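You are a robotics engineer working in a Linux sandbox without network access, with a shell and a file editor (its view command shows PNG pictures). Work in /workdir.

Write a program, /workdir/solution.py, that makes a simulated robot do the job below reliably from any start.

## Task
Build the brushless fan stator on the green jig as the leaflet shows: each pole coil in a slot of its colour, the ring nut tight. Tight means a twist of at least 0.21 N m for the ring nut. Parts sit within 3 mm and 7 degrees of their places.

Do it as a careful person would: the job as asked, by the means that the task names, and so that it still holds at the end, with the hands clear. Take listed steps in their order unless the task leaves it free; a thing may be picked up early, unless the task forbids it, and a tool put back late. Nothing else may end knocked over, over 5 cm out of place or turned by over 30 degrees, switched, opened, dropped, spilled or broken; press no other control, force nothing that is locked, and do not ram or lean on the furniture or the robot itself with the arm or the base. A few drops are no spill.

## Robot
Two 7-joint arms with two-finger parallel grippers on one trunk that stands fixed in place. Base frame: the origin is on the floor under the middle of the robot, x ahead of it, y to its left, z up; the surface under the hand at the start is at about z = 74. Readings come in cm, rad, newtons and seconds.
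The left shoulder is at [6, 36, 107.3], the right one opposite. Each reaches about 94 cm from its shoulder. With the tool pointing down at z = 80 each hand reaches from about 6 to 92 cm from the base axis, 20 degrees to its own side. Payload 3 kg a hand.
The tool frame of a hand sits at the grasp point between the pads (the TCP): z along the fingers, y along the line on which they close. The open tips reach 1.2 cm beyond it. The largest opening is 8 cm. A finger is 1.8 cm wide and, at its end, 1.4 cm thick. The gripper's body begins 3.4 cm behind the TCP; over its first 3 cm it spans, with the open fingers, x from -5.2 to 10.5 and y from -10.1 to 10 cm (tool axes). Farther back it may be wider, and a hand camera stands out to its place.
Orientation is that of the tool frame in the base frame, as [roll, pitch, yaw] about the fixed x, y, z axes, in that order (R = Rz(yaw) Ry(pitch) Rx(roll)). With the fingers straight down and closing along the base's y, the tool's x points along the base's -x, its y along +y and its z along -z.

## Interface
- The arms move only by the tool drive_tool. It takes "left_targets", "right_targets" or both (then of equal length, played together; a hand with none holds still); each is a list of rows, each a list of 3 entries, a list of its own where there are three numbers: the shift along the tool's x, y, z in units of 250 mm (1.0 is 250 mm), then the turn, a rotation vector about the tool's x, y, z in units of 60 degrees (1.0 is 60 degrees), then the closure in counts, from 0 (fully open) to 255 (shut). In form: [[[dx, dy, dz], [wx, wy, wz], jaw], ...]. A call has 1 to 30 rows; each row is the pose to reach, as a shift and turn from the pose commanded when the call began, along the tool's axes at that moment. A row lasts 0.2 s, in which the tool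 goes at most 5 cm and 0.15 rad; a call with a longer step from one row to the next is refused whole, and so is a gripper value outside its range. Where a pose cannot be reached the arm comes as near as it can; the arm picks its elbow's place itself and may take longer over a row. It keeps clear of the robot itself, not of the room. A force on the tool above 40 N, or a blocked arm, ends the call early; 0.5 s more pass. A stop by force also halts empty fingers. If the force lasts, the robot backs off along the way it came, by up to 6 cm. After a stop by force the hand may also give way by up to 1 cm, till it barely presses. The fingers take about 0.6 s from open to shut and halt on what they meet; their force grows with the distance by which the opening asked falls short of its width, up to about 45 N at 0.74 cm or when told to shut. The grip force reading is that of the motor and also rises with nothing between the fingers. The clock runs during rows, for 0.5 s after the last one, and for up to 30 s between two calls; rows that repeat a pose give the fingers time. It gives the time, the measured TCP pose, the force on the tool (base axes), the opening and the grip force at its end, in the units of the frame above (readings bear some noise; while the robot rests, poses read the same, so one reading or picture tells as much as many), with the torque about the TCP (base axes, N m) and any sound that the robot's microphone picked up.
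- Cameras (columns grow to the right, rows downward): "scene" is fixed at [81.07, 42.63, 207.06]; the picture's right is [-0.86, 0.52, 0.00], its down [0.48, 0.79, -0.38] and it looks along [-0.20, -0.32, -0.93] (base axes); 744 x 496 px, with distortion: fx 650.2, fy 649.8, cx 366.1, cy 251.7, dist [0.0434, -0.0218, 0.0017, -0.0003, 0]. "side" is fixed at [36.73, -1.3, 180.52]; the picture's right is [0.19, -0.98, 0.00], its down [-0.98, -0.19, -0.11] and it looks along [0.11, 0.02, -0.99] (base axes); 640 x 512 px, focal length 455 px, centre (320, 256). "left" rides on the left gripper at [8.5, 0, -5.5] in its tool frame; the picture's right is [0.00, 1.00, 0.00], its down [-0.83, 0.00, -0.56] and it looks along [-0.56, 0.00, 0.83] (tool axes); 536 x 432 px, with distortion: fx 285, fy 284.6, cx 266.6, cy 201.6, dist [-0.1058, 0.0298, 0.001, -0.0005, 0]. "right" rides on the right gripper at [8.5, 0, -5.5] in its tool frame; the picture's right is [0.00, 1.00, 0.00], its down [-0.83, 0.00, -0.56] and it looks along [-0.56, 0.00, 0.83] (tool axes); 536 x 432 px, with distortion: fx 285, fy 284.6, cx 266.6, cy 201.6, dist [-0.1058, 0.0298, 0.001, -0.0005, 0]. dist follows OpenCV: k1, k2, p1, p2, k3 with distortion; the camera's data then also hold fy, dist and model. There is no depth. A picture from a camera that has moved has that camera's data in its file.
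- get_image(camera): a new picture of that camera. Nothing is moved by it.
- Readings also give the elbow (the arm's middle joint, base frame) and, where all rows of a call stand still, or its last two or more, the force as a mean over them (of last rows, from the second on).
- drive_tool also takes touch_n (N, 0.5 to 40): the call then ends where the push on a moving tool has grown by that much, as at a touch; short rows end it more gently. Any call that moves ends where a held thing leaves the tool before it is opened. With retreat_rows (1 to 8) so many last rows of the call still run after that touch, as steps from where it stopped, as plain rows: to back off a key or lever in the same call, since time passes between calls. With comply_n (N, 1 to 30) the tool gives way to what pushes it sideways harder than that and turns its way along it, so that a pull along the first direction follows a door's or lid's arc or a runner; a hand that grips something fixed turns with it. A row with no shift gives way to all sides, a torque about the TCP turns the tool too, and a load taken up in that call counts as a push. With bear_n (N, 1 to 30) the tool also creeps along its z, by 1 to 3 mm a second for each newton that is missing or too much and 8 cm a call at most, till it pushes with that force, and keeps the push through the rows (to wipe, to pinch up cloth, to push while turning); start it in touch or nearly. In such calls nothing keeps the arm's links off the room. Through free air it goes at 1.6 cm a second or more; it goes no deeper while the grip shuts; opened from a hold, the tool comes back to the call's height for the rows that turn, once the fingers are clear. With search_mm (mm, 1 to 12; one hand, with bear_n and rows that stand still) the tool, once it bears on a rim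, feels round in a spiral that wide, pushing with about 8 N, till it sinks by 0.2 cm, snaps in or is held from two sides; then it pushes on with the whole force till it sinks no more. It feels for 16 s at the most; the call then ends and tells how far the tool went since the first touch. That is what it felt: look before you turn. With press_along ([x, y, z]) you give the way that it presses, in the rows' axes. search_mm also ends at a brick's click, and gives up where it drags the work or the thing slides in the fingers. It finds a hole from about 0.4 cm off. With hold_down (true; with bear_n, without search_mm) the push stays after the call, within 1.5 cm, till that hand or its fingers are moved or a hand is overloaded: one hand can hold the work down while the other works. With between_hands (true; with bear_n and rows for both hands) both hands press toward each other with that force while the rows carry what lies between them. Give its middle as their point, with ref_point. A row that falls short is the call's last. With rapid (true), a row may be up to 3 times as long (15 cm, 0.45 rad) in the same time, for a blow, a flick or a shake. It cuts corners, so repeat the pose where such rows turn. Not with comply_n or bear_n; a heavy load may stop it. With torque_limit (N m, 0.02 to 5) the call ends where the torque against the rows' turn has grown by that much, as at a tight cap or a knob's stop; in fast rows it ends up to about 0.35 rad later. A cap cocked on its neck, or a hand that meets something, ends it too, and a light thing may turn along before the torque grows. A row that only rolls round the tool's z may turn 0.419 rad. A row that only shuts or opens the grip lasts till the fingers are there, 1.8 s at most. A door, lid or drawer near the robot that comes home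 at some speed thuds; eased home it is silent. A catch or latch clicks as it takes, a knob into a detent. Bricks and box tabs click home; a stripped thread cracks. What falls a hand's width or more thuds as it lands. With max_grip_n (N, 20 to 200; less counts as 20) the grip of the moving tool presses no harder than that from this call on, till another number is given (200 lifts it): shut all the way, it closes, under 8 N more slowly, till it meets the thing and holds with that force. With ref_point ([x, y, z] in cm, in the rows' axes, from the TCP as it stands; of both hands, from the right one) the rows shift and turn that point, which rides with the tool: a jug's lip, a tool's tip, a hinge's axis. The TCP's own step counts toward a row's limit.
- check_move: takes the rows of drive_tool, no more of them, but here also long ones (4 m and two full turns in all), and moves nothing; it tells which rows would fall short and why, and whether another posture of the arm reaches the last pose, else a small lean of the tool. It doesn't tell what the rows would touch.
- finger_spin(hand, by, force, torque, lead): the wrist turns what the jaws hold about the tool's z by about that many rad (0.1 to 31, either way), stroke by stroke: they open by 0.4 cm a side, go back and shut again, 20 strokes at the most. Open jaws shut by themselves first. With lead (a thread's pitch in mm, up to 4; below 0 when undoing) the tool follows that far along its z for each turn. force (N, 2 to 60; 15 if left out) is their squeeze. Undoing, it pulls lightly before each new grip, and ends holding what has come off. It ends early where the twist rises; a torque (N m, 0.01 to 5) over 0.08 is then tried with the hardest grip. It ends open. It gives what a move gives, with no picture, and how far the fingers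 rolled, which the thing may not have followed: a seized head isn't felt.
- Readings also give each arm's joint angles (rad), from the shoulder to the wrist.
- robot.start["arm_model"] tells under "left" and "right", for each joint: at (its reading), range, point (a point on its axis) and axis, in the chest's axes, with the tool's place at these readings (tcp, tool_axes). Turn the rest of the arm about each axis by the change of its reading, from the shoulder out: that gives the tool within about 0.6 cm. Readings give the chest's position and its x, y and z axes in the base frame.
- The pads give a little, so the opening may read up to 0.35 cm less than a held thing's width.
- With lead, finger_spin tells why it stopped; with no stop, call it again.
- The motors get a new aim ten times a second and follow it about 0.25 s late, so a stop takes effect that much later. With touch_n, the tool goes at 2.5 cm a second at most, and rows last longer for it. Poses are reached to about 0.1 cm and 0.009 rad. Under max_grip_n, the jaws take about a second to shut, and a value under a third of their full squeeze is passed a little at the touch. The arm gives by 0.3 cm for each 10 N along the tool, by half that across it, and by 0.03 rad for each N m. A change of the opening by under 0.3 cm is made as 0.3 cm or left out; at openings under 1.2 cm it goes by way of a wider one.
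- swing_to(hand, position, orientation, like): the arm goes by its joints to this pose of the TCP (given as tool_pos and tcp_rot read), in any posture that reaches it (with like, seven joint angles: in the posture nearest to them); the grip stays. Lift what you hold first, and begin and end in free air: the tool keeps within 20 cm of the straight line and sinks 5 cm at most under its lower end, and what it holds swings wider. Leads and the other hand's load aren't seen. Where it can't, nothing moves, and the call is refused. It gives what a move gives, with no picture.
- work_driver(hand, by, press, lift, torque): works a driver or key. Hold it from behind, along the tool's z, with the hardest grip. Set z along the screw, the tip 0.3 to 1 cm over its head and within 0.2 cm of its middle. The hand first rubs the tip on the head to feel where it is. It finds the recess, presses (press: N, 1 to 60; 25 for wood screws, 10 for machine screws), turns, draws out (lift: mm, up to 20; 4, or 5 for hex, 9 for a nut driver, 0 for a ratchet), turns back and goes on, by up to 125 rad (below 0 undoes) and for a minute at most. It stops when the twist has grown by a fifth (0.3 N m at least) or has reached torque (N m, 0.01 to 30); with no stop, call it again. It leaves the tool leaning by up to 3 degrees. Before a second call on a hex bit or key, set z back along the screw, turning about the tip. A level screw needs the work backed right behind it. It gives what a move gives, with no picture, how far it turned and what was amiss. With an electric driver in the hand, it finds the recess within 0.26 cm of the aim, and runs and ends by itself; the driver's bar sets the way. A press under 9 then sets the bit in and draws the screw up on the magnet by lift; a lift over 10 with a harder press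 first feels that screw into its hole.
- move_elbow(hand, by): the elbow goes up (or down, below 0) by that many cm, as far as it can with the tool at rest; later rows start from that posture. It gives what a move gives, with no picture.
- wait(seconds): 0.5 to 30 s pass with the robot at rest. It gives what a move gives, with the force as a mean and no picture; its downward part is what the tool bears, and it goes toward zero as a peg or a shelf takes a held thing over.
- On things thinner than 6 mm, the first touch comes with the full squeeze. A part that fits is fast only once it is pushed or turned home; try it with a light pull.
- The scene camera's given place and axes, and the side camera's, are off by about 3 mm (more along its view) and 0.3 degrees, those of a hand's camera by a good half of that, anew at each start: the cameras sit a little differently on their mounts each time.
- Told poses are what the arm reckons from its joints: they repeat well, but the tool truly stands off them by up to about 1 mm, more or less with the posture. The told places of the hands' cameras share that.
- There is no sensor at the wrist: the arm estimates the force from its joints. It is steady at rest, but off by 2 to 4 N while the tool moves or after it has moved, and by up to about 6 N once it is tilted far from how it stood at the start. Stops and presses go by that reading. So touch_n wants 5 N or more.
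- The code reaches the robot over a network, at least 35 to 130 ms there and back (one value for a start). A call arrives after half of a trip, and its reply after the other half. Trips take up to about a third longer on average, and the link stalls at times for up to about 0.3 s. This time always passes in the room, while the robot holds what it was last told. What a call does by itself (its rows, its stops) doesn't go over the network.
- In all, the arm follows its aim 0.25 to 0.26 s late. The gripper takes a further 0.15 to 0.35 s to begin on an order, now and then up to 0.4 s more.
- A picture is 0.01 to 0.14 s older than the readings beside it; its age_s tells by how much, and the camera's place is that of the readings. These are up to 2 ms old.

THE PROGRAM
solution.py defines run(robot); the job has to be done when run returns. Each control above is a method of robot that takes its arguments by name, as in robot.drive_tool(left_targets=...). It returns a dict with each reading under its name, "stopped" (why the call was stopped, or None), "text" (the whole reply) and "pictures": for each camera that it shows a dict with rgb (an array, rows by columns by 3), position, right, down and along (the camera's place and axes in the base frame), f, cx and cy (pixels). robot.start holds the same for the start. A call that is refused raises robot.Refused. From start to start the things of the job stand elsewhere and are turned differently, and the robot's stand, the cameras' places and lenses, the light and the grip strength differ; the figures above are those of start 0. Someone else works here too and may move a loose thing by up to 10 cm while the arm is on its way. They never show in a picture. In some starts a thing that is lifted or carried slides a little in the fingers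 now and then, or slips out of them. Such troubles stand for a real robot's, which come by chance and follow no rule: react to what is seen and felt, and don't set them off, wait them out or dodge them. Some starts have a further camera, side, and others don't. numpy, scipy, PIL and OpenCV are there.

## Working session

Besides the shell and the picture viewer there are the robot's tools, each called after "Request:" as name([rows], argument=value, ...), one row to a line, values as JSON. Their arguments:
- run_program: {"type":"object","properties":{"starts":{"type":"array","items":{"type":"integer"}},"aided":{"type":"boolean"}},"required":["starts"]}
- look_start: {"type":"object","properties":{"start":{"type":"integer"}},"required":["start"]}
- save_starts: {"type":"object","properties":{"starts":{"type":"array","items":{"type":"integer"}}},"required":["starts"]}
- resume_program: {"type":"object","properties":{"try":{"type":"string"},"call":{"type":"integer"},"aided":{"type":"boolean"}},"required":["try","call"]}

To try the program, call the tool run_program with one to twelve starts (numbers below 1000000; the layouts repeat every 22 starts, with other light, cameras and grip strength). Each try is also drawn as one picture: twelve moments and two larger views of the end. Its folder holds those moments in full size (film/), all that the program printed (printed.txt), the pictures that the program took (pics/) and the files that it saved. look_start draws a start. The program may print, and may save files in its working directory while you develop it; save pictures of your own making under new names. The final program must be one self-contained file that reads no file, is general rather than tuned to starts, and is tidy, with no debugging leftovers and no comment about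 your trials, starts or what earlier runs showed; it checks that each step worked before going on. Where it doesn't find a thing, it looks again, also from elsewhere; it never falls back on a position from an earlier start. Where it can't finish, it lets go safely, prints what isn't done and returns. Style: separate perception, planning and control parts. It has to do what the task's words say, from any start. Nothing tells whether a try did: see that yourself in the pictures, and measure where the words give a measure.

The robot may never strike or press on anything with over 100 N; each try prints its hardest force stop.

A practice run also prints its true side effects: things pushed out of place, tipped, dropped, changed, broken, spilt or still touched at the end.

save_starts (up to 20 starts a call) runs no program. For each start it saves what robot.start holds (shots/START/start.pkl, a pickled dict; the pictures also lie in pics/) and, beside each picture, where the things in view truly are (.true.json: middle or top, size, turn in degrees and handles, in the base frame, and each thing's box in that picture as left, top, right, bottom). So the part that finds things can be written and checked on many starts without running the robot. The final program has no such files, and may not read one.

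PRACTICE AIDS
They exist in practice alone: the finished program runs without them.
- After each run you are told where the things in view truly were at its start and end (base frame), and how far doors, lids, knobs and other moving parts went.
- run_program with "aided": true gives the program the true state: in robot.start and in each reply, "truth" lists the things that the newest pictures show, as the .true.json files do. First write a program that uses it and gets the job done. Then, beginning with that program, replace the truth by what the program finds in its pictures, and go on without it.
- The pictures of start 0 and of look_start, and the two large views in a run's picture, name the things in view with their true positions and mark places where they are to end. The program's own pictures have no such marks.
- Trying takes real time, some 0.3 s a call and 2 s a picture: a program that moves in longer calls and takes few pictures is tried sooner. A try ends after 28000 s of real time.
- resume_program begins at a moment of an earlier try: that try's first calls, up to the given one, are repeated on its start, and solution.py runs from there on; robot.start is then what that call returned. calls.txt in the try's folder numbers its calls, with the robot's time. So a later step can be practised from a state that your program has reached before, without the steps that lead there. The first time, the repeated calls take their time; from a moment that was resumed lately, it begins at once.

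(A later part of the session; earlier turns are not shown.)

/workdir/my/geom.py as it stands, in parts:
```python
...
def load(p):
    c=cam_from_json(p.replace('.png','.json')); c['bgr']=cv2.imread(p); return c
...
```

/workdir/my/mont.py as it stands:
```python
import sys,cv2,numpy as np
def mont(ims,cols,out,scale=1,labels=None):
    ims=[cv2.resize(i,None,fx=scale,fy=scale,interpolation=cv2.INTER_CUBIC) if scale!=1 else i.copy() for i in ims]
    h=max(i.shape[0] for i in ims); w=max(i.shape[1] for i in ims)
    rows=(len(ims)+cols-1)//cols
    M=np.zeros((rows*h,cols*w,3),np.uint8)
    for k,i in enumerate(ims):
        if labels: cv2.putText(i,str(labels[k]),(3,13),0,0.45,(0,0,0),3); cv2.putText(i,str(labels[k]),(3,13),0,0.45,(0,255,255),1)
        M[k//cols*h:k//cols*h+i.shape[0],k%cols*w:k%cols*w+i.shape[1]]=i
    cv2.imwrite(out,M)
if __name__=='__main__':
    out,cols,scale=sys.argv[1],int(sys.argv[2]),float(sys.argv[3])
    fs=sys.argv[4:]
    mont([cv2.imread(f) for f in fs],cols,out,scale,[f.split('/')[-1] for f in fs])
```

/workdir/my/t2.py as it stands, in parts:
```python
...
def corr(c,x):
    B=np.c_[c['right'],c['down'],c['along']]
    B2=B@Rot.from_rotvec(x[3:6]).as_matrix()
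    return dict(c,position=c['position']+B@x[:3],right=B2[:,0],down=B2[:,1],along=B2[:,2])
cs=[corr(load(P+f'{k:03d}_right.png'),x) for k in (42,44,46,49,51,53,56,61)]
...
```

View /workdir/my/a.png

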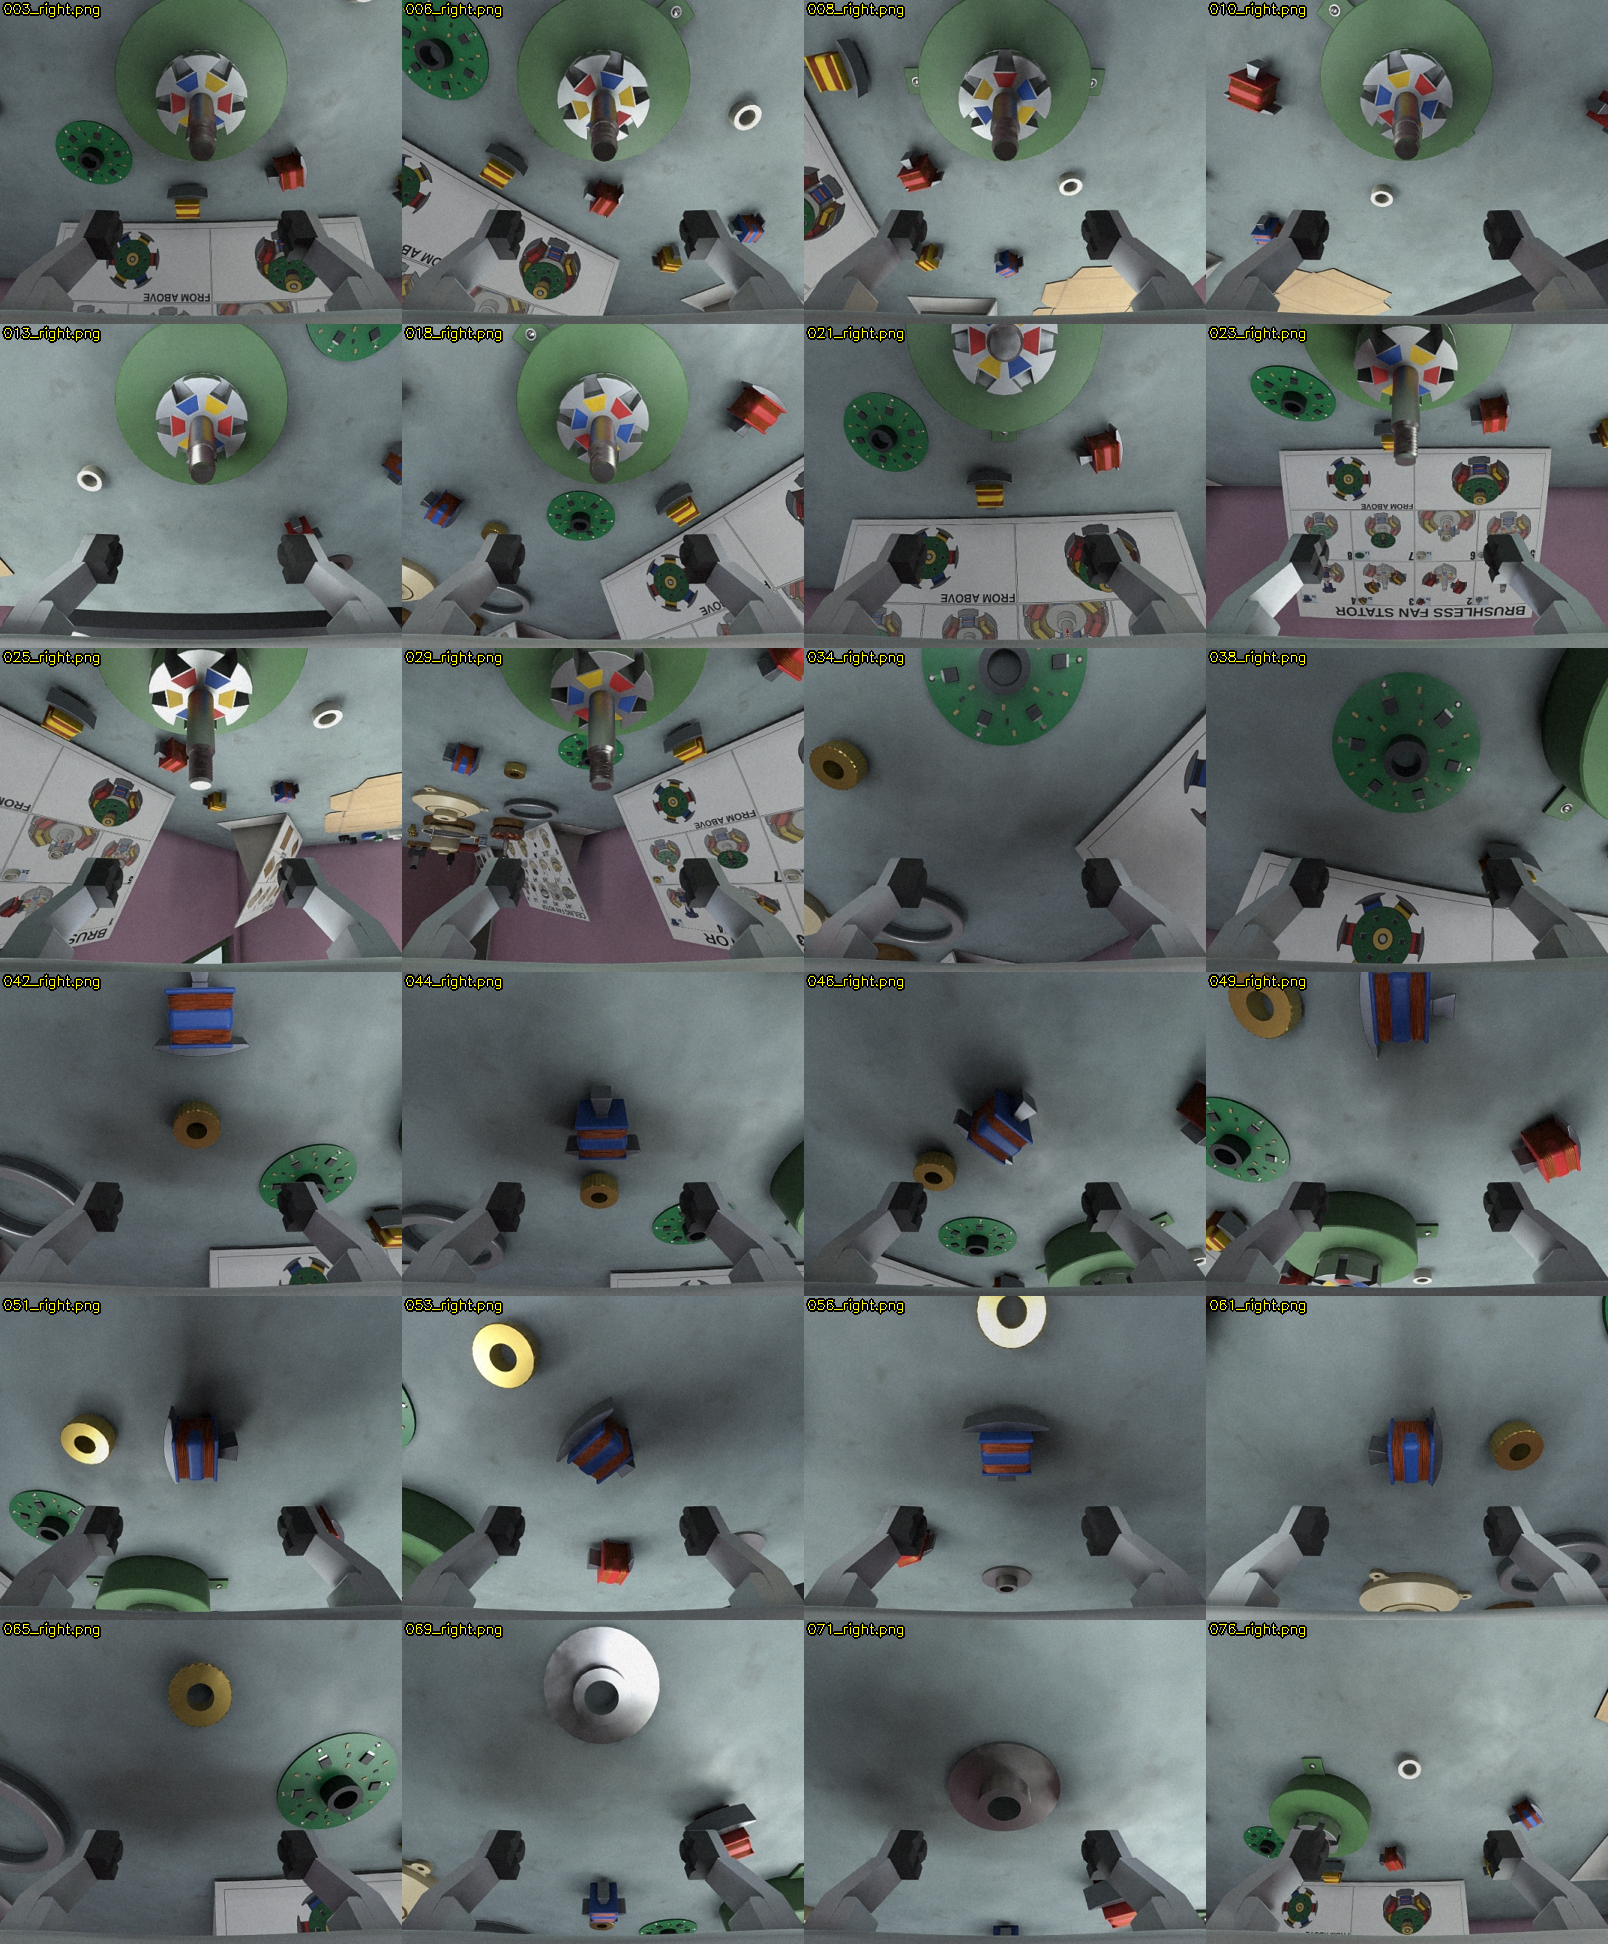

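```bash
cd /workdir; mkdir -p my/src; python3 - <<'E'
import cv2,numpy as np,sys
sys.path.insert(0,'my')
from mont import mont
def crop(f,x,y,h,s): 
    i=cv2.imread(f); i=cv2.copyMakeBorder(i,200,200,200,200,0)[y-h+200:y+h+200,x-h+200:x+h+200]; i=np.clip((i/255.)**0.7*255,0,255).astype(np.uint8); return cv2.resize(i,(520,520),interpolation=cv2.INTER_CUBIC)
p='runs/004_start0/pics/'
q='runs/006_start0/pics/'
mont([crop(p+'042_right.png',267,55,75,4),crop(p+'049_right.png',268,50,75,4),crop(p+'051_right.png',265,195,65,4),crop(p+'056_right.png',268,195,65,4),crop(q+'008_right.png',265,293,75,4),crop(q+'012_right.png',267,293,75,4)],3,'my/a.png')
E
```

```text
(no output)
```

View /workdir/my/a.png

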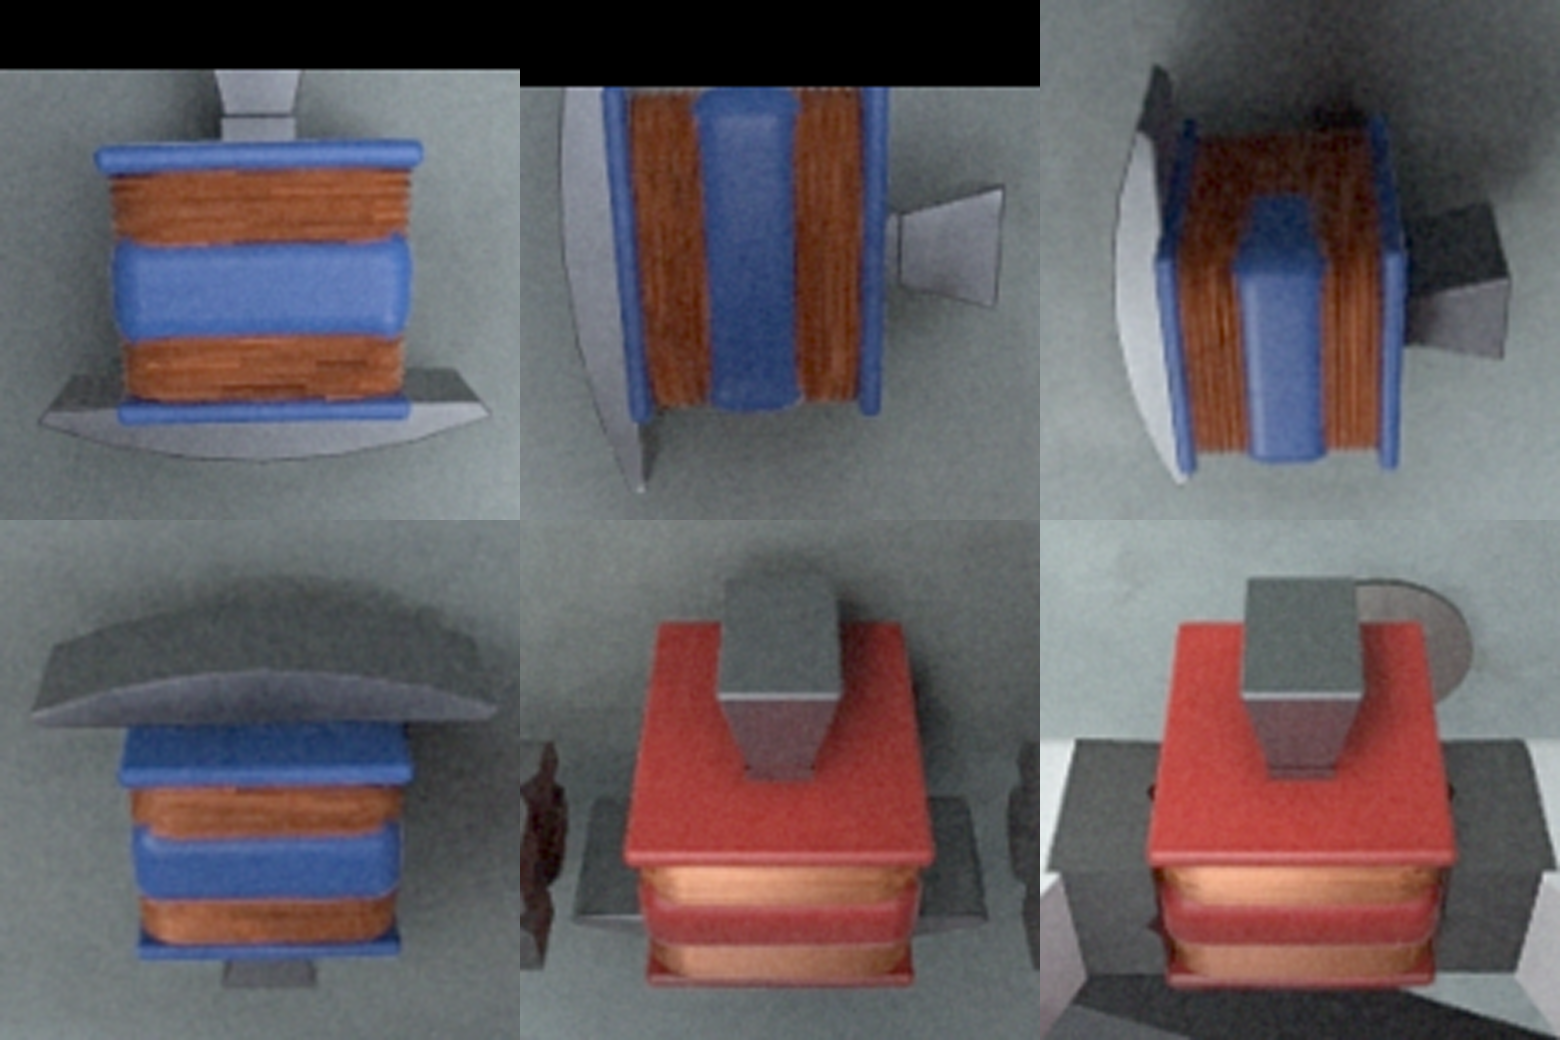

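```bash
cd /workdir; cat > my/src/10_base.py <<'E'
"""Builds the brushless fan stator on the green jig, in the order of the leaflet.

Lengths are in cm and angles in rad. A pose is a 4 x 4 matrix, in the base frame unless its name says otherwise.
The file has five parts: shapes, perception, planning, control and the job itself.
"""
import itertools
from dataclasses import dataclass

import cv2
import numpy as np
from scipy import ndimage
from scipy.spatial.transform import Rotation

X, Y, Z = np.eye(3)
DEG = np.pi / 180
SIDES = ("left", "right")


def shift(x=0.0, y=0.0, z=0.0):
    pose = np.eye(4)
    pose[:3, 3] = x, y, z
    return pose


def turn(rotation_vector):
    pose = np.eye(4)
    pose[:3, :3] = cv2.Rodrigues(np.asarray(rotation_vector, float))[0]
    return pose


def frame(x_axis, y_axis, z_axis, origin=(0, 0, 0)):
    pose = np.eye(4)
    pose[:3] = np.column_stack([x_axis, y_axis, z_axis, origin])
    return pose


def inverse(pose):
    return frame(*pose[:3, :3], -pose[:3, 3] @ pose[:3, :3])


def place(pose, points):
    return points @ pose[:3, :3].T + pose[:3, 3]


def moved_to(pose, origin):
    return frame(*pose[:3, :3].T, origin)


def rotation_between(first, second):
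    """The rotation vector, in the first pose's axes, that turns it into the second."""
    return Rotation.from_matrix(first[:3, :3].T @ second[:3, :3]).as_rotvec()


def angle_between(first, second):
    return np.linalg.norm(rotation_between(first, second))


def distance_between(first, second):
    return np.linalg.norm(first[:3, 3] - second[:3, 3])


def tilt_of(pose):
    return np.arccos(np.clip(pose[2, 2], -1, 1))


def yaw_of(pose):
    return np.arctan2(pose[1, 0], pose[0, 0])


def unit(vectors):
    return vectors / (np.linalg.norm(vectors, axis=-1, keepdims=True) + 1e-12)


def wrapped(angle, period=2 * np.pi):
    return (angle + period / 2) % period - period / 2


def turn_onto(source, target):
    """The least turn that takes one unit vector onto another."""
    axis = np.cross(source, target)
    return turn(unit(axis) * np.arctan2(np.linalg.norm(axis), source @ target))

E
cat > my/src/20_shapes.py <<'E'

# ======================================================================================================================
# Shapes: the parts as the leaflet draws them, the jig and the hand
# ======================================================================================================================

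TABLE_Z = 74.0
JIG_RADIUS, JIG_TOP = 6.4, 77.2
HUB_TOP, SHAFT_TOP = 79.6, 85.25
LEAFLET_WIDTH, LEAFLET_LENGTH, LEAFLET_LEAN = 42.0, 30.0, 30 * DEG
COLOURS = ("red", "yellow", "blue")
SLOT_COLOURS = COLOURS * 2      # counterclockwise from the hub's x axis, 60 degrees apart
THREAD_PITCH_MM = 1.75


def rectangle(x_from, x_to, half_width):
    return [(x_from, -half_width), (x_to, -half_width), (x_to, half_width), (x_from, half_width)]


def trapezoid(x_from, half_width_from, x_to, half_width_to):
    return [(x_from, -half_width_from), (x_to, -half_width_to), (x_to, half_width_to), (x_from, half_width_from)]


def circle(radius, corners=32):
    angles = np.arange(corners) * 2 * np.pi / corners
    return radius * np.column_stack([np.cos(angles), np.sin(angles)]) * 2 / (1 + np.cos(np.pi / corners))


def spread(start, end, spacing):
    """Evenly spaced points between two points, the ends left out."""
    count = max(1, round(np.linalg.norm(np.subtract(end, start)) / spacing))
    return start + np.subtract(end, start) * ((np.arange(count) + 0.5) / count)[:, None]


class Prism:
    """A convex solid: a counterclockwise outline drawn out along z, then put at a pose. It may have a bore."""

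    def __init__(self, material, outline, low, high, at=np.eye(4), bore=0.0, outlined=True):
        self.material, self.outline, self.low, self.high = material, np.array(outline, float), low, high
        self.at, self.bore, self.outlined = at, bore, outlined
        along = unit(np.roll(self.outline, -1, axis=0) - self.outline)
        self.sides = np.column_stack([along[:, 1], -along[:, 0], np.zeros(len(along))])
        self.side_offsets = np.sum(self.sides[:, :2] * self.outline, axis=1)
        self.normals = np.vstack([self.sides, Z, -Z]) @ at[:3, :3].T
        self.offsets = np.r_[self.side_offsets, high, -low] + self.normals @ at[:3, 3]
        self.corners = place(at, np.array([(*xy, z) for z in (low, high) for xy in self.outline]))

    def blocks(self, points, eye):
        """Which of the points lie inside the solid, or behind it as seen from the eye."""
        depth = self.offsets - 0.004 - points @ self.normals.T
        rate = unit(eye - points) @ self.normals.T
        limit = depth / np.where(np.abs(rate) < 1e-9, 1e-9, rate)
        enters = np.where(rate < 0, limit, 0).max(axis=1)
        leaves = np.where(rate >= 0, limit, np.inf).min(axis=1)
        return enters < leaves

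    def edges(self, spacing):
        """Rows of point, tangent, the normals of the two faces that meet there, and whether they form a crease."""
        rows = []
        rims = [(self.outline, 1)] + ([(circle(self.bore, 16), -1)] if self.bore else [])
        for outline, outward in rims:
            for start, end in zip(outline, np.roll(outline, -1, axis=0)):
                tangent = unit(np.r_[end - start, 0])
                side = outward * np.cross(tangent, Z)
                for z, face in ((self.low, -Z), (self.high, Z)):
                    points = spread(np.r_[start, z], np.r_[end, z], spacing)
                    rows += [(point, tangent, face, side if outward > 0 else face, True) for point in points]
        if self.high - self.low > spacing:
            for corner, side, before in zip(self.outline, self.sides, np.roll(self.sides, 1, axis=0)):
                points = spread(np.r_[corner, self.low], np.r_[corner, self.high], spacing)
                rows += [(point, Z, side, before, side @ before < 0.8) for point in points]
        points, *directions, crease = map(np.array, zip(*rows))
        return (place(self.at, points), *(d @ self.at[:3, :3].T for d in directions), crease)

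    def surface(self, spacing):
        """Rows of point, normal and the area that the point stands for."""
        rows = []
        low, high = self.outline.min(axis=0), self.outline.max(axis=0)
        xs, ys = (spread([a], [b], spacing)[:, 0] for a, b in zip(low, high))
        cell = np.prod(high - low) / len(xs) / len(ys)
        for xy in itertools.product(xs, ys):
            if np.all(self.sides[:, :2] @ xy < self.side_offsets) and np.hypot(*xy) >= self.bore:
                rows += [((*xy, self.high), Z, cell), ((*xy, self.low), -Z, cell)]
        heights = spread([self.low], [self.high], spacing)[:, 0]
        for start, end, side in zip(self.outline, np.roll(self.outline, -1, axis=0), self.sides):
            line = spread(start, end, spacing)
            cell = np.linalg.norm(end - start) * (self.high - self.low) / len(line) / len(heights)
            rows += [((*xy, z), side, cell) for xy in line for z in heights]
        points, normals, areas = map(np.array, zip(*rows))
        return place(self.at, points), normals @ self.at[:3, :3].T, areas


def hidden(prisms, points, eye):
    return np.any([prism.blocks(points, eye) for prism in prisms], axis=0)


class Shape:
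    """A thing made of prisms, with sample points on its edges and on its faces."""

    def __init__(self, prisms, spacing=0.2):
        self.prisms = prisms
        self.corners = np.vstack([prism.corners for prism in prisms])
        edges = [prism.edges(spacing) for prism in prisms if prism.outlined]
        self.edge_points, self.tangents, self.face_a, self.face_b, self.crease = map(np.concatenate, zip(*edges))
        faces = [prism.surface(1.75 * spacing) for prism in prisms]
        self.face_points, self.face_normals, self.face_areas = map(np.concatenate, zip(*faces))
        self.face_materials = np.concatenate([[p.material] * len(f[0]) for p, f in zip(prisms, faces)])
        self.points = np.vstack([self.corners, self.face_points[::5]])

    def edges_seen_from(self, eye):
        sight = eye - self.edge_points
        front_a, front_b = np.sum(sight * self.face_a, axis=1) > 0, np.sum(sight * self.face_b, axis=1) > 0
        index = np.flatnonzero((front_a != front_b) | (self.crease & front_a))
        index = index[~hidden(self.prisms, self.edge_points[index], eye)]
        return self.edge_points[index], self.tangents[index]

    def faces_seen_from(self, eye):
        """Points, their materials and their areas square to the line of sight."""
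        facing = np.sum(unit(eye - self.face_points) * self.face_normals, axis=1)
        index = np.flatnonzero(facing > 0.1)
        index = index[~hidden(self.prisms, self.face_points[index], eye)]
        return self.face_points[index], self.face_materials[index], (self.face_areas * facing)[index]


def coil_shape(colour):
    """x runs from the dovetail to the pole shoe; the coloured band lies over the top."""
    def winding(half_width, bottom, top, bevel=0.15):
        return [(-half_width + bevel, bottom), (half_width - bevel, bottom), (half_width, bottom + bevel),
                (half_width, top - bevel), (half_width - bevel, top), (-half_width + bevel, top),
                (-half_width, top - bevel), (-half_width, bottom + bevel)]

    along_x = frame(Y, Z, X)
    shoe = [(np.sqrt(6.0 ** 2 - y ** 2) - 4.0, y) for y in np.linspace(-2.28, 2.28, 9)]
    return Shape([
        Prism("steel", trapezoid(-2.0, 0.5, -1.0, 0.33), -0.7, 0.7),
        Prism("steel", rectangle(-1.0, -0.8, 0.33), -0.7, 0.7),
        Prism(colour, rectangle(-0.8, -0.63, 1.3), -1.5, 1.5),
        Prism("copper", winding(1.2, -1.4, 1.4), -0.63, 1.28, along_x),
        Prism(colour, winding(1.23, 0.1, 1.43), -0.06, 0.71, along_x),
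        Prism(colour, rectangle(1.28, 1.45, 1.3), -1.5, 1.5),
        Prism("steel", [(1.45, -2.25)] + shoe + [(1.45, 2.25)], -0.7, 0.7)])


def hub_shape():
    """The origin is the middle of the hub's top, and x points at a red slot."""
    prisms = [Prism("steel", circle(0.75, 16), 0, 3.9, outlined=False),
              Prism("steel", circle(0.62, 16), 3.9, SHAFT_TOP - HUB_TOP, outlined=False)]
    for slot, colour in enumerate(SLOT_COLOURS):
        prisms.append(Prism(colour, trapezoid(1.03, 0.375, 1.87, 0.725), -0.02, 0, turn(Z * slot * 60 * DEG)))
    return Shape(prisms, spacing=0.1)


def board_shape():
    """x points at a chip."""
    chips = [Prism("black", rectangle(2.35, 3.05, 0.35), -0.54, -0.4, turn(Z * k * 60 * DEG)) for k in range(6)]
    return Shape([Prism("board", circle(4.2), -0.7, -0.54), Prism("black", circle(1.2), -0.54, 0.7, bore=0.8)] + chips,
                 spacing=0.3)


SHAPES = {
    **{f"{colour} coil": coil_shape(colour) for colour in COLOURS},
    "clamp disc": Shape([Prism("steel", circle(2.9), -0.7, -0.45, bore=0.8),
                         Prism("steel", circle(1.3), -0.45, 0.7, bore=0.8)], spacing=0.25),
    "nylon spacer": Shape([Prism("white", circle(1.28), -0.6, 0.6, bore=0.8)]),
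    "driver board": board_shape(),
    "ring nut": Shape([Prism("brass", circle(1.47), -0.75, 0.75, bore=0.63)])}
HUB = hub_shape()

CAMERA_IN_TOOL = frame(Y, unit(np.array([-0.8268, 0, -0.5625])), unit(np.array([-0.5625, 0, 0.8268])), (8.5, 0, -5.5))
FULL_GAP = 8.0


def hand_boxes(gap):
    """The hand as boxes along the tool's axes, each a lower and an upper corner; the first two are the pads."""
    def both_fingers(inner, outer, back, front):
        inner, outer = gap / 2 + inner, gap / 2 + outer
        return [[(-0.9, inner, back), (0.9, outer, front)], [(-0.9, -outer, back), (0.9, -inner, front)]]

    fingers = both_fingers(0, 1.5, -0.7, 1.2) + both_fingers(0.3, 2.2, -1.6, -0.7) + both_fingers(0.3, 2.7, -3.4, -1.6)
    return np.array(fingers + [
        [(-1.5, -10.2, -4.0), (1.5, 10.2, -3.4)],       # body, widening toward the wrist
        [(-1.9, -10.2, -6.5), (1.9, 10.2, -4.0)],
        [(-2.5, -10.2, -11.0), (2.5, 10.2, -6.5)],
        [(-5.3, -1.7, -8.6), (-1.9, 1.7, -4.4)],        # box at the back
        [(2.0, -0.7, -10.0), (8.2, 0.7, -6.8)],         # camera stalk
        [(7.7, -1.4, -8.5), (11.0, 1.4, -4.9)],         # camera
        [(-4.7, -4.7, -28.0), (4.7, 4.7, -11.0)],       # wrist
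        [(-3.0, -9.2, -16.5), (3.0, 9.2, -11.0)]])

E
cat > my/src/30_views.py <<'E'

# ======================================================================================================================
# Perception
# ======================================================================================================================

def sample(image, pixels):
    """Bilinear samples of an image; pixels has any shape that ends in (column, row)."""
    flat = np.ascontiguousarray(pixels, np.float32).reshape(-1, pixels.shape[-2], 2)
    values = cv2.remap(image, flat, None, cv2.INTER_LINEAR, borderMode=cv2.BORDER_REPLICATE)
    return values.reshape(pixels.shape[:-1] + image.shape[2:])


class View:
    """A picture from a hand's camera. The mount error is that camera's offset from its told place, in tool axes."""

    def __init__(self, picture, gap, mount_error):
        told = frame(*(picture[key] for key in ("right", "down", "along", "position")))
        self.tool = told @ inverse(CAMERA_IN_TOOL)
        self.camera = self.tool @ shift(*mount_error) @ CAMERA_IN_TOOL
        self.eye = self.camera[:3, 3]
        self.focal = np.array([picture["f"], picture.get("fy", picture["f"])])
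        self.centre = np.array([picture["cx"], picture["cy"]])
        self.distortion = np.array(picture.get("dist", [0] * 5), float)
        self.rgb = cv2.GaussianBlur(np.asarray(picture["rgb"], np.float32), (0, 0), 0.7)
        self.size = np.array(self.rgb.shape[1::-1])
        self.tone = np.log(self.rgb + 25)
        self.hand = [Prism("hand", [(a[0], a[1]), (b[0], a[1]), (b[0], b[1]), (a[0], b[1])], a[2], b[2], self.tool)
                     for a, b in hand_boxes(gap)[:8]]

    def project(self, points):
        local = (points - self.eye) @ self.camera[:3, :3]
        depth = np.maximum(local[..., 2], 1e-3)
        x, y = np.clip(local[..., 0] / depth, -3, 3), np.clip(local[..., 1] / depth, -3, 3)
        k1, k2, p1, p2, k3 = self.distortion
        r2 = x * x + y * y
        radial = 1 + r2 * (k1 + r2 * (k2 + r2 * k3))
        bent = [x * radial + 2 * p1 * x * y + p2 * (r2 + 2 * x * x), y * radial + 2 * p2 * x * y + p1 * (r2 + 2 * y * y)]
        return np.stack(bent, axis=-1) * self.focal + self.centre

    def shows(self, points):
        """Which of the points lie in the picture and not behind the hand."""
        pixels = self.project(points)
        return np.all((pixels > 3) & (pixels < self.size - 4), axis=1) & ~hidden(self.hand, points, self.eye)

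    def edges_of(self, shape, pose):
        """The shape's edge points that the picture should show, and the edges' normals in the picture."""
        points, tangents = shape.edges_seen_from(place(inverse(pose), self.eye))
        points, tangents = place(pose, points), tangents @ pose[:3, :3].T
        shown = self.shows(points)
        points, tangents = points[shown], tangents[shown]
        along = unit(self.project(points + 0.05 * tangents) - self.project(points))
        return points, along[:, ::-1] * (1, -1)

    def contrast(self, pixels, normals):
        """How steeply the picture changes across the given normals, per pixel."""
        step = sample(self.tone, pixels + 0.6 * normals) - sample(self.tone, pixels - 0.6 * normals)
        grey = step.mean(axis=-1, keepdims=True)
        return np.linalg.norm(grey + 2 * (step - grey), axis=-1) / (1.2 * np.sqrt(3))


def fit_edges(view, shape, pose, give, axes=np.eye(3), reach=4.0):
    """Moves a pose till the shape's edges lie on the picture's.

    give holds how far the pose is likely to be off: three shifts along the axes, three turns about them.
    reach is how far off the edges may lie at first, in pixels.
    """
    steps = np.diag([0.01] * 3 + [0.002] * 3)
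    total = np.zeros(6)

    def stepped(step):
        return moved_to(turn(axes @ step[3:]) @ pose, pose[:3, 3] + axes @ step[:3])

    for count, width in enumerate(np.r_[np.geomspace(reach, 1.0, 8), [1.0] * 4]):
        if count % 3 == 0:
            points, normals = view.edges_of(shape, pose)
            local = place(inverse(pose), points)
        if len(local) < 12:
            break
        pixels = view.project(place(pose, local))
        offsets = np.linspace(-2.5, 2.5, 21) * width
        across = normals[:, None]
        contrast = view.contrast(pixels[:, None] + offsets[:, None] * across, across)
        pull = contrast ** 2 * np.exp(-0.5 * (offsets / width) ** 2) + 1e-9
        miss = pull @ offsets / pull.sum(axis=1)
        weight = pull.max(axis=1) / (pull.max(axis=1) + 0.04 ** 2) / (1 + (miss / (0.7 * width)) ** 2)
        slopes = np.column_stack([np.sum((view.project(place(stepped(s), local)) - pixels) * normals, axis=1) / s.sum()
                                  for s in steps])
        stiffness = np.diag((2 * width / np.asarray(give)) ** 2)
        step = np.linalg.solve(slopes.T * weight @ slopes + stiffness,
                               slopes.T @ (1.3 * weight * miss) - stiffness @ total)
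        total += step
        pose = stepped(step)
    return pose

E
cat > my/build.py <<'E'
import glob,sys
src=''.join(open(f).read() for f in sorted(glob.glob('/workdir/my/src/[0-9]*.py'))).rstrip()+'\n'
open('/workdir/my/sol.py','w').write(src)
if len(sys.argv)>1:
    for tail in sys.argv[2:]: src+='\n\n'+open(tail).read()
    open('/workdir/solution.py','w').write(src)
E
cat > my/dev.py <<'E'
import sys,json,glob,pickle,time,os
sys.path.insert(0,'/workdir/my')
import numpy as np, cv2
np.set_printoptions(precision=3,suppress=True,linewidth=200)
from sol import *
import sol
from mont import mont
def picture(p):
    d=json.load(open(p.replace('.png','.json'))); d['rgb']=cv2.imread(p)[...,::-1].copy(); return d
def rest(x,y,z,yaw): return shift(x,y,z)@turn(Z*yaw*DEG)
def overlay(view,items,size=400,pad=1.25,gamma=0.7):
    uv=view.project(place(items[0][1],items[0][0].corners)); c=(uv.max(0)+uv.min(0))/2; h=max((uv.max(0)-uv.min(0)).max()/2*pad,12)
    s=size/(2*h); M=np.array([[s,0,size/2-s*c[0]],[0,s,size/2-s*c[1]]])
    im=cv2.warpAffine((255*(view.rgb[...,::-1]/255)**gamma).astype(np.uint8),M,(size,size),flags=cv2.INTER_CUBIC)
    for (shape,pose),col in zip(items,[(0,255,0),(255,255,0),(255,0,255)]):
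        pts,_=view.edges_of(shape,pose)
        for q in view.project(pts): cv2.circle(im,tuple(np.round((M[:,:2]@q+M[:,2])*8).astype(int).tolist()),8,col,-1,cv2.LINE_AA,3)
    return im
E
python3 my/build.py; cat > my/t4.py <<'E'
from dev import *
t=time.time()
ims=[];lab=[]
err=CAMERA_IN_TOOL[:3,:3]@np.array([-0.05,-0.05,-0.19]); print(err)
for n in ('042','044','046','049','051','053','056','061'):
    v=View(picture(f'/workdir/runs/004_start0/pics/{n}_right.png'),8,err)
    t=time.time();P=fit_edges(v,SHAPES['blue coil'],rest(60.58,-18.03,75.5,2),[1,1,1,1e-3,1e-3,.2]);t=time.time()-t
    print(n,P[:3,3],yaw_of(P)/DEG,t); ims.append(overlay(v,[(SHAPES['blue coil'],P)])); lab.append(n)
for n in ('003','006','008','010','013','018','021','023'):
    v=View(picture(f'/workdir/runs/004_start0/pics/{n}_right.png'),8,err)
    P=fit_edges(v,HUB,rest(65.77,2.96,79.6,90),[1,1,1,1e-3,1e-3,.2])
    print(n,P[:3,3],yaw_of(P)/DEG); 
    if n<'013': ims.append(overlay(v,[(HUB,P)])); lab.append(n)
mont(ims,4,'/workdir/my/a.png',1,lab)
E
cd my; python3 t4.py
```

```text
[ 0.148 -0.05  -0.129]
042 [ 60.576 -18.097  75.585] 1.3967757938181244 0.024116039276123047
044 [ 60.58  -18.085  75.564] 1.4623138618646503 0.0281221866607666
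046 [ 60.591 -18.133  75.519] 1.451552028314382 0.028864145278930664
049 [ 60.534 -18.016  75.545] 0.4576682516961538 0.024286985397338867
051 [ 60.576 -18.003  75.486] 1.4970270321876586 0.027936458587646484
053 [ 60.658 -18.117  75.688] 0.8869956806362429 0.02441716194152832
056 [ 60.672 -18.032  75.708] 1.013929650956216 0.022944927215576172
061 [ 60.485 -18.08   75.572] 1.2794017357790004 0.02902078628540039
003 [65.645  2.904 80.028] 89.73525905982146
006 [65.615  2.762 80.475] 89.75082475907408
008 [65.81   2.909 79.969] 89.6927866541461
010 [65.835  2.91  79.962] 89.64961078371822
013 [65.857  2.891 79.946] 89.81151199956871
018 [65.713  2.991 79.93 ] 89.84638096488314
021 [65.867  2.972 79.834] 89.80485155458395
023 [65.294  2.974 80.26 ] 89.70998976767905
```

View /workdir/my/a.png

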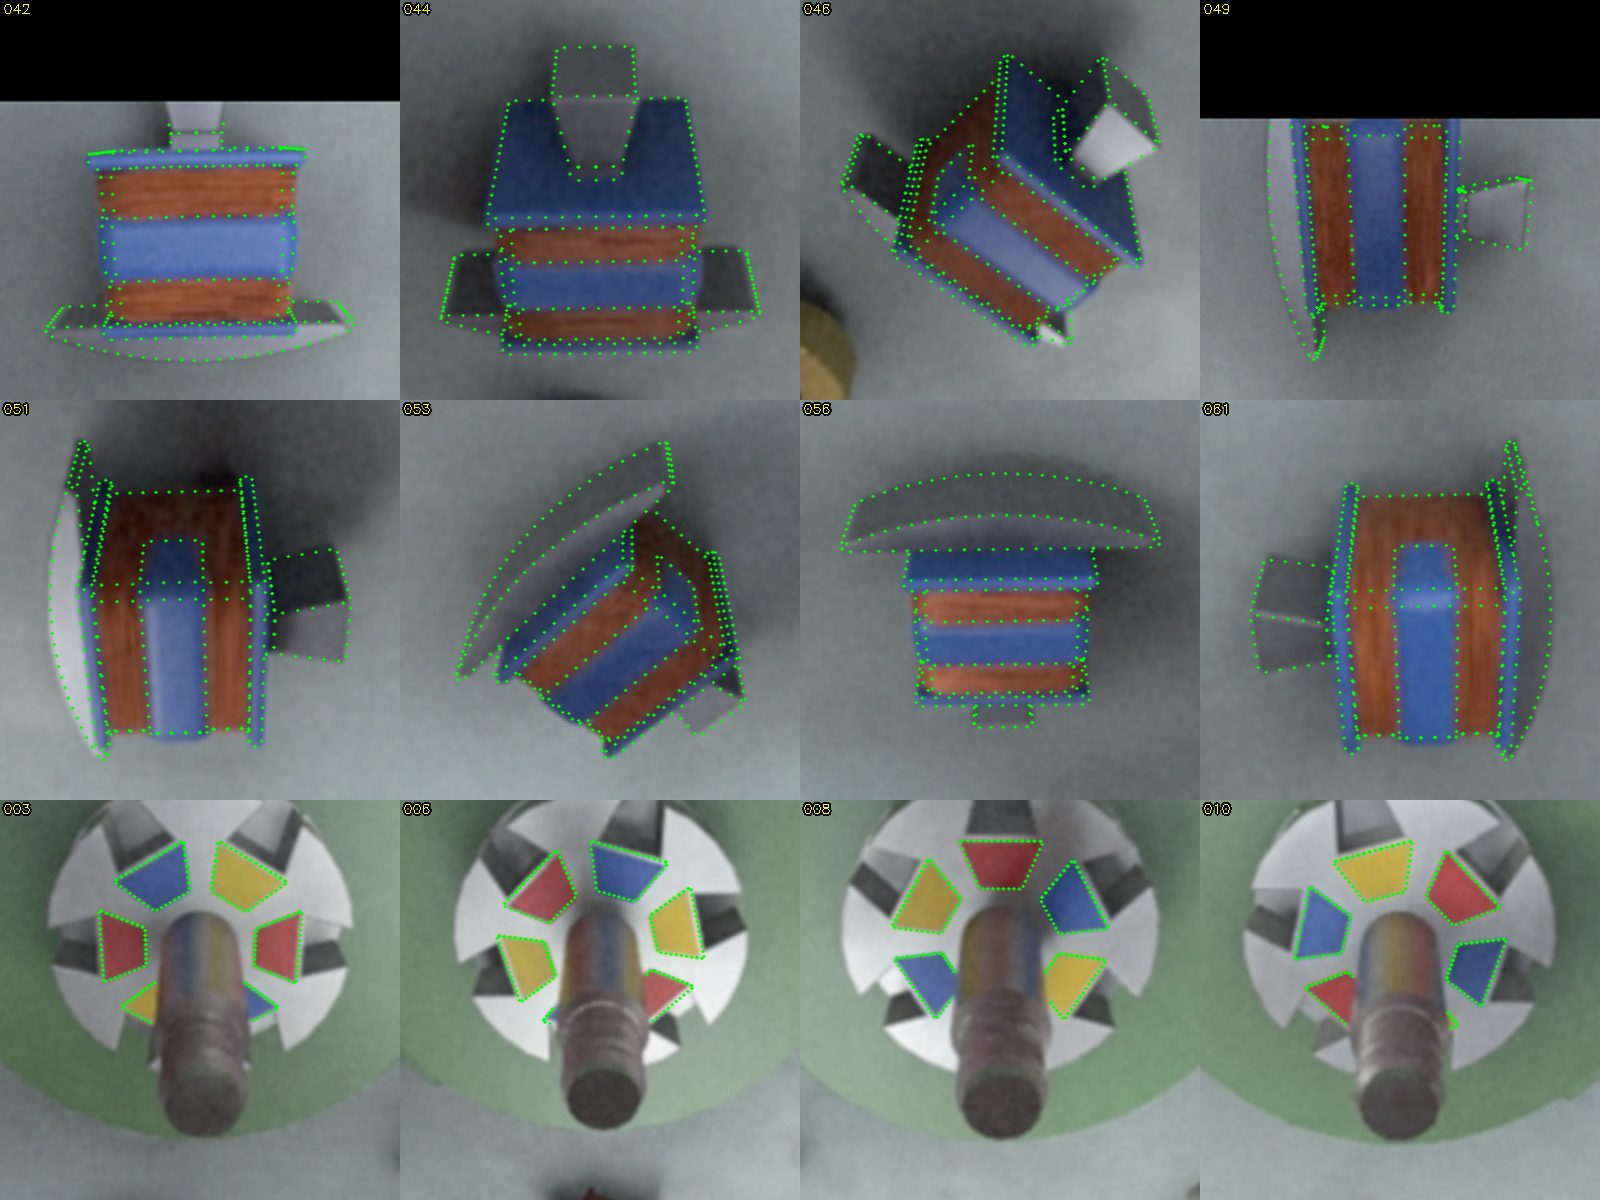

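```bash
cd /workdir; python3 - <<'E'
import re
p='my/src/30_views.py'; s=open(p).read()
s=s.replace('''        self.tone = np.log(self.rgb + 25)
''','''        self.level = cv2.GaussianBlur(self.rgb.mean(axis=2), (0, 0), 2.5) + 25
''')
s=s.replace('''    def contrast(self, pixels, normals):
        """How steeply the picture changes across the given normals, per pixel."""
        step = sample(self.tone, pixels + 0.6 * normals) - sample(self.tone, pixels - 0.6 * normals)
        grey = step.mean(axis=-1, keepdims=True)
        return np.linalg.norm(grey + 2 * (step - grey), axis=-1) / (1.2 * np.sqrt(3))
''','''    def steepness(self, pixels, normals, grey_weight=1.0):
        """How steeply the picture changes across the given normals; a change of colour counts double."""
        step = sample(self.rgb, pixels + 0.6 * normals) - sample(self.rgb, pixels - 0.6 * normals)
        grey = step.mean(axis=-1, keepdims=True)
        return np.linalg.norm(grey_weight * grey + 2 * (step - grey), axis=-1) / (1.2 * np.sqrt(3))
''')
s=s.replace("axes=np.eye(3), reach=4.0):","axes=np.eye(3), reach=4.0, grey_weight=1.0):")
s=s.replace('''        contrast = view.contrast(pixels[:, None] + offsets[:, None] * across, across)
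''','''        contrast = view.steepness(pixels[:, None] + offsets[:, None] * across, across, grey_weight)
        contrast /= sample(view.level, pixels[:, None])
''')
open(p,'w').write(s)
p='my/src/20_shapes.py'; s=open(p).read()
s=s.replace("side @ before < 0.8","side @ before < 0.6").replace("winding(1.23, 0.1, 1.43)","winding(1.28, 0.1, 1.45)").replace("winding(1.2, -1.4, 1.4)","winding(1.22, -1.4, 1.4)")
s=s.replace("circle(0.75, 16), 0, 3.9","circle(0.85, 16), 0, 3.9").replace("circle(0.62, 16)","circle(0.7, 16)")
open(p,'w').write(s)
E
python3 my/build.py; cd my; sed -i 's/P=fit_edges(v,HUB,rest(65.77,2.96,79.6,90),\[1,1,1,1e-3,1e-3,.2\])/P=fit_edges(v,HUB,rest(65.77,2.96,79.6,90),[1,1,1,1e-3,1e-3,.2],grey_weight=0); Q=fit_edges(v,HUB,rest(65.77,2.96,79.6,90),[1,1,1e-3,1e-3,1e-3,.2],grey_weight=0); print(Q[:3,3],v.eye,end=" ")/' t4.py; python3 t4.py; cat t1.py | head -60
```

```text
[ 0.148 -0.05  -0.129]
042 [ 60.584 -18.096  75.549] 1.4228891322582784 0.02253413200378418
044 [ 60.579 -18.08   75.559] 1.4047950059708998 0.024337291717529297
046 [ 60.583 -18.128  75.524] 1.4566954759694715 0.023895740509033203
049 [ 60.536 -18.003  75.527] 0.5240779085468862 0.01959395408630371
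051 [ 60.575 -18.015  75.515] 1.4770922712604961 0.02401137351989746
053 [ 60.643 -18.095  75.649] 1.0826588384160036 0.02265000343322754
056 [ 60.624 -18.029  75.631] 1.1981378685746593 0.02025771141052246
061 [ 60.485 -18.085  75.561] 1.3183039425823417 0.02447819709777832
[65.796  2.906 79.6  ] [60.682  2.86  92.699] 003 [65.697  2.904 79.9  ] 89.72801023436982
[65.844  2.981 79.6  ] [62.241 -0.67  92.77 ] 006 [65.744  2.893 80.   ] 89.7413401944431
[65.812  3.024 79.6  ] [65.84  -2.048 92.719] 008 [65.813  2.908 79.956] 89.67744435743317
[65.749  2.988 79.6  ] [69.309 -0.59  92.78 ] 010 [65.836  2.912 79.961] 89.65208771386631
[65.747  2.892 79.6  ] [70.838  2.92  92.749] 013 [65.869  2.895 79.971] 89.81870307105699
[65.792  2.92  79.6  ] [62.2    6.509 92.829] 018 [65.706  2.994 79.947] 89.7609175042465
[65.875  2.971 79.6  ] [65.632  2.95  93.199] 021 [65.859  2.972 79.922] 89.7629688664197
[65.899  2.967 79.6  ] [56.475  3.01  89.49 ] 023 [65.605  2.968 79.939] 89.65800986118384
import sys; sys.path.insert(0,'/workdir/my')
from geom import *; from mont import mont
from scipy.optimize import least_squares
from scipy.spatial.transform import Rotation as Rot
P='runs/004_start0/pics/'
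cs=[load(P+f'{k:03d}_right.png') for k in (3,6,8,10,13,18,23,25,29)]
obs=[]
for i,c in enumerate(cs):
    hsv=cv2.cvtColor(c['bgr'],cv2.COLOR_BGR2HSV)
    for k in range(6):
        a=np.radians(30+60*k); X=np.array([65.7+1.55*np.cos(a),3+1.55*np.sin(a),80.2])
        to=(c['position']-X)[:2]
        if np.dot(to/np.linalg.norm(to),[np.cos(a),np.sin(a)])<-0.3: continue
        uv=proj(c,X)
        m=((hsv[...,1]>90)&(hsv[...,2]>70)).astype(np.uint8)
        m=cv2.morphologyEx(m,cv2.MORPH_OPEN,np.ones((3,3)))
        n,l,st,ce=cv2.connectedComponentsWithStats(m)
        j=np.argmin(np.linalg.norm(ce-uv,axis=1)+1000*(st[:,4]<100))
        ys,xs=np.nonzero(l==j)
        Q=onplane(c,np.c_[xs,ys],80.2); w=np.linalg.norm(Q-c['position'],axis=1)
        obs.append((i,k,ce[j],st[j,4]))
        print(i,k,np.round(ce[j]-uv,1),st[j,4])
def corr(c,x):
    B=np.c_[c['right'],c['down'],c['along']]
    B2=B@Rot.from_rotvec(x[3:6]).as_matrix()
    return dict(c,position=c['position']+B@x[:3],right=B2[:,0],down=B2[:,1],along=B2[:,2])
def res(x):
    r=[]
    for i,k,uv,_ in obs:
        a=np.radians(30+60*k)+x[9]; X=x[6:9]+x[10]*np.array([np.cos(a),np.sin(a),0])
        r+=list(proj(corr(cs[i],x),X)-uv)
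    return np.r_[r,x[:3]/0.17*0.5,x[3:6]/0.003*0.5]
s=least_squares(res,[0,0,0,0,0,0,65.7,3,80.2,0,1.55],loss='soft_l1')
print(np.round(s.x,4)); print(np.round(s.fun,1))
np.save('my/cal4.npy',s.x)
ims=[grid(rect(corr(c,s.x),s.x[6:9],[1,0,0],[0,1,0],3.5,85),3.5,85) for c in cs[:5]+[load(P+'021_right.png')]]
mont(ims,3,'my/a.png')
```

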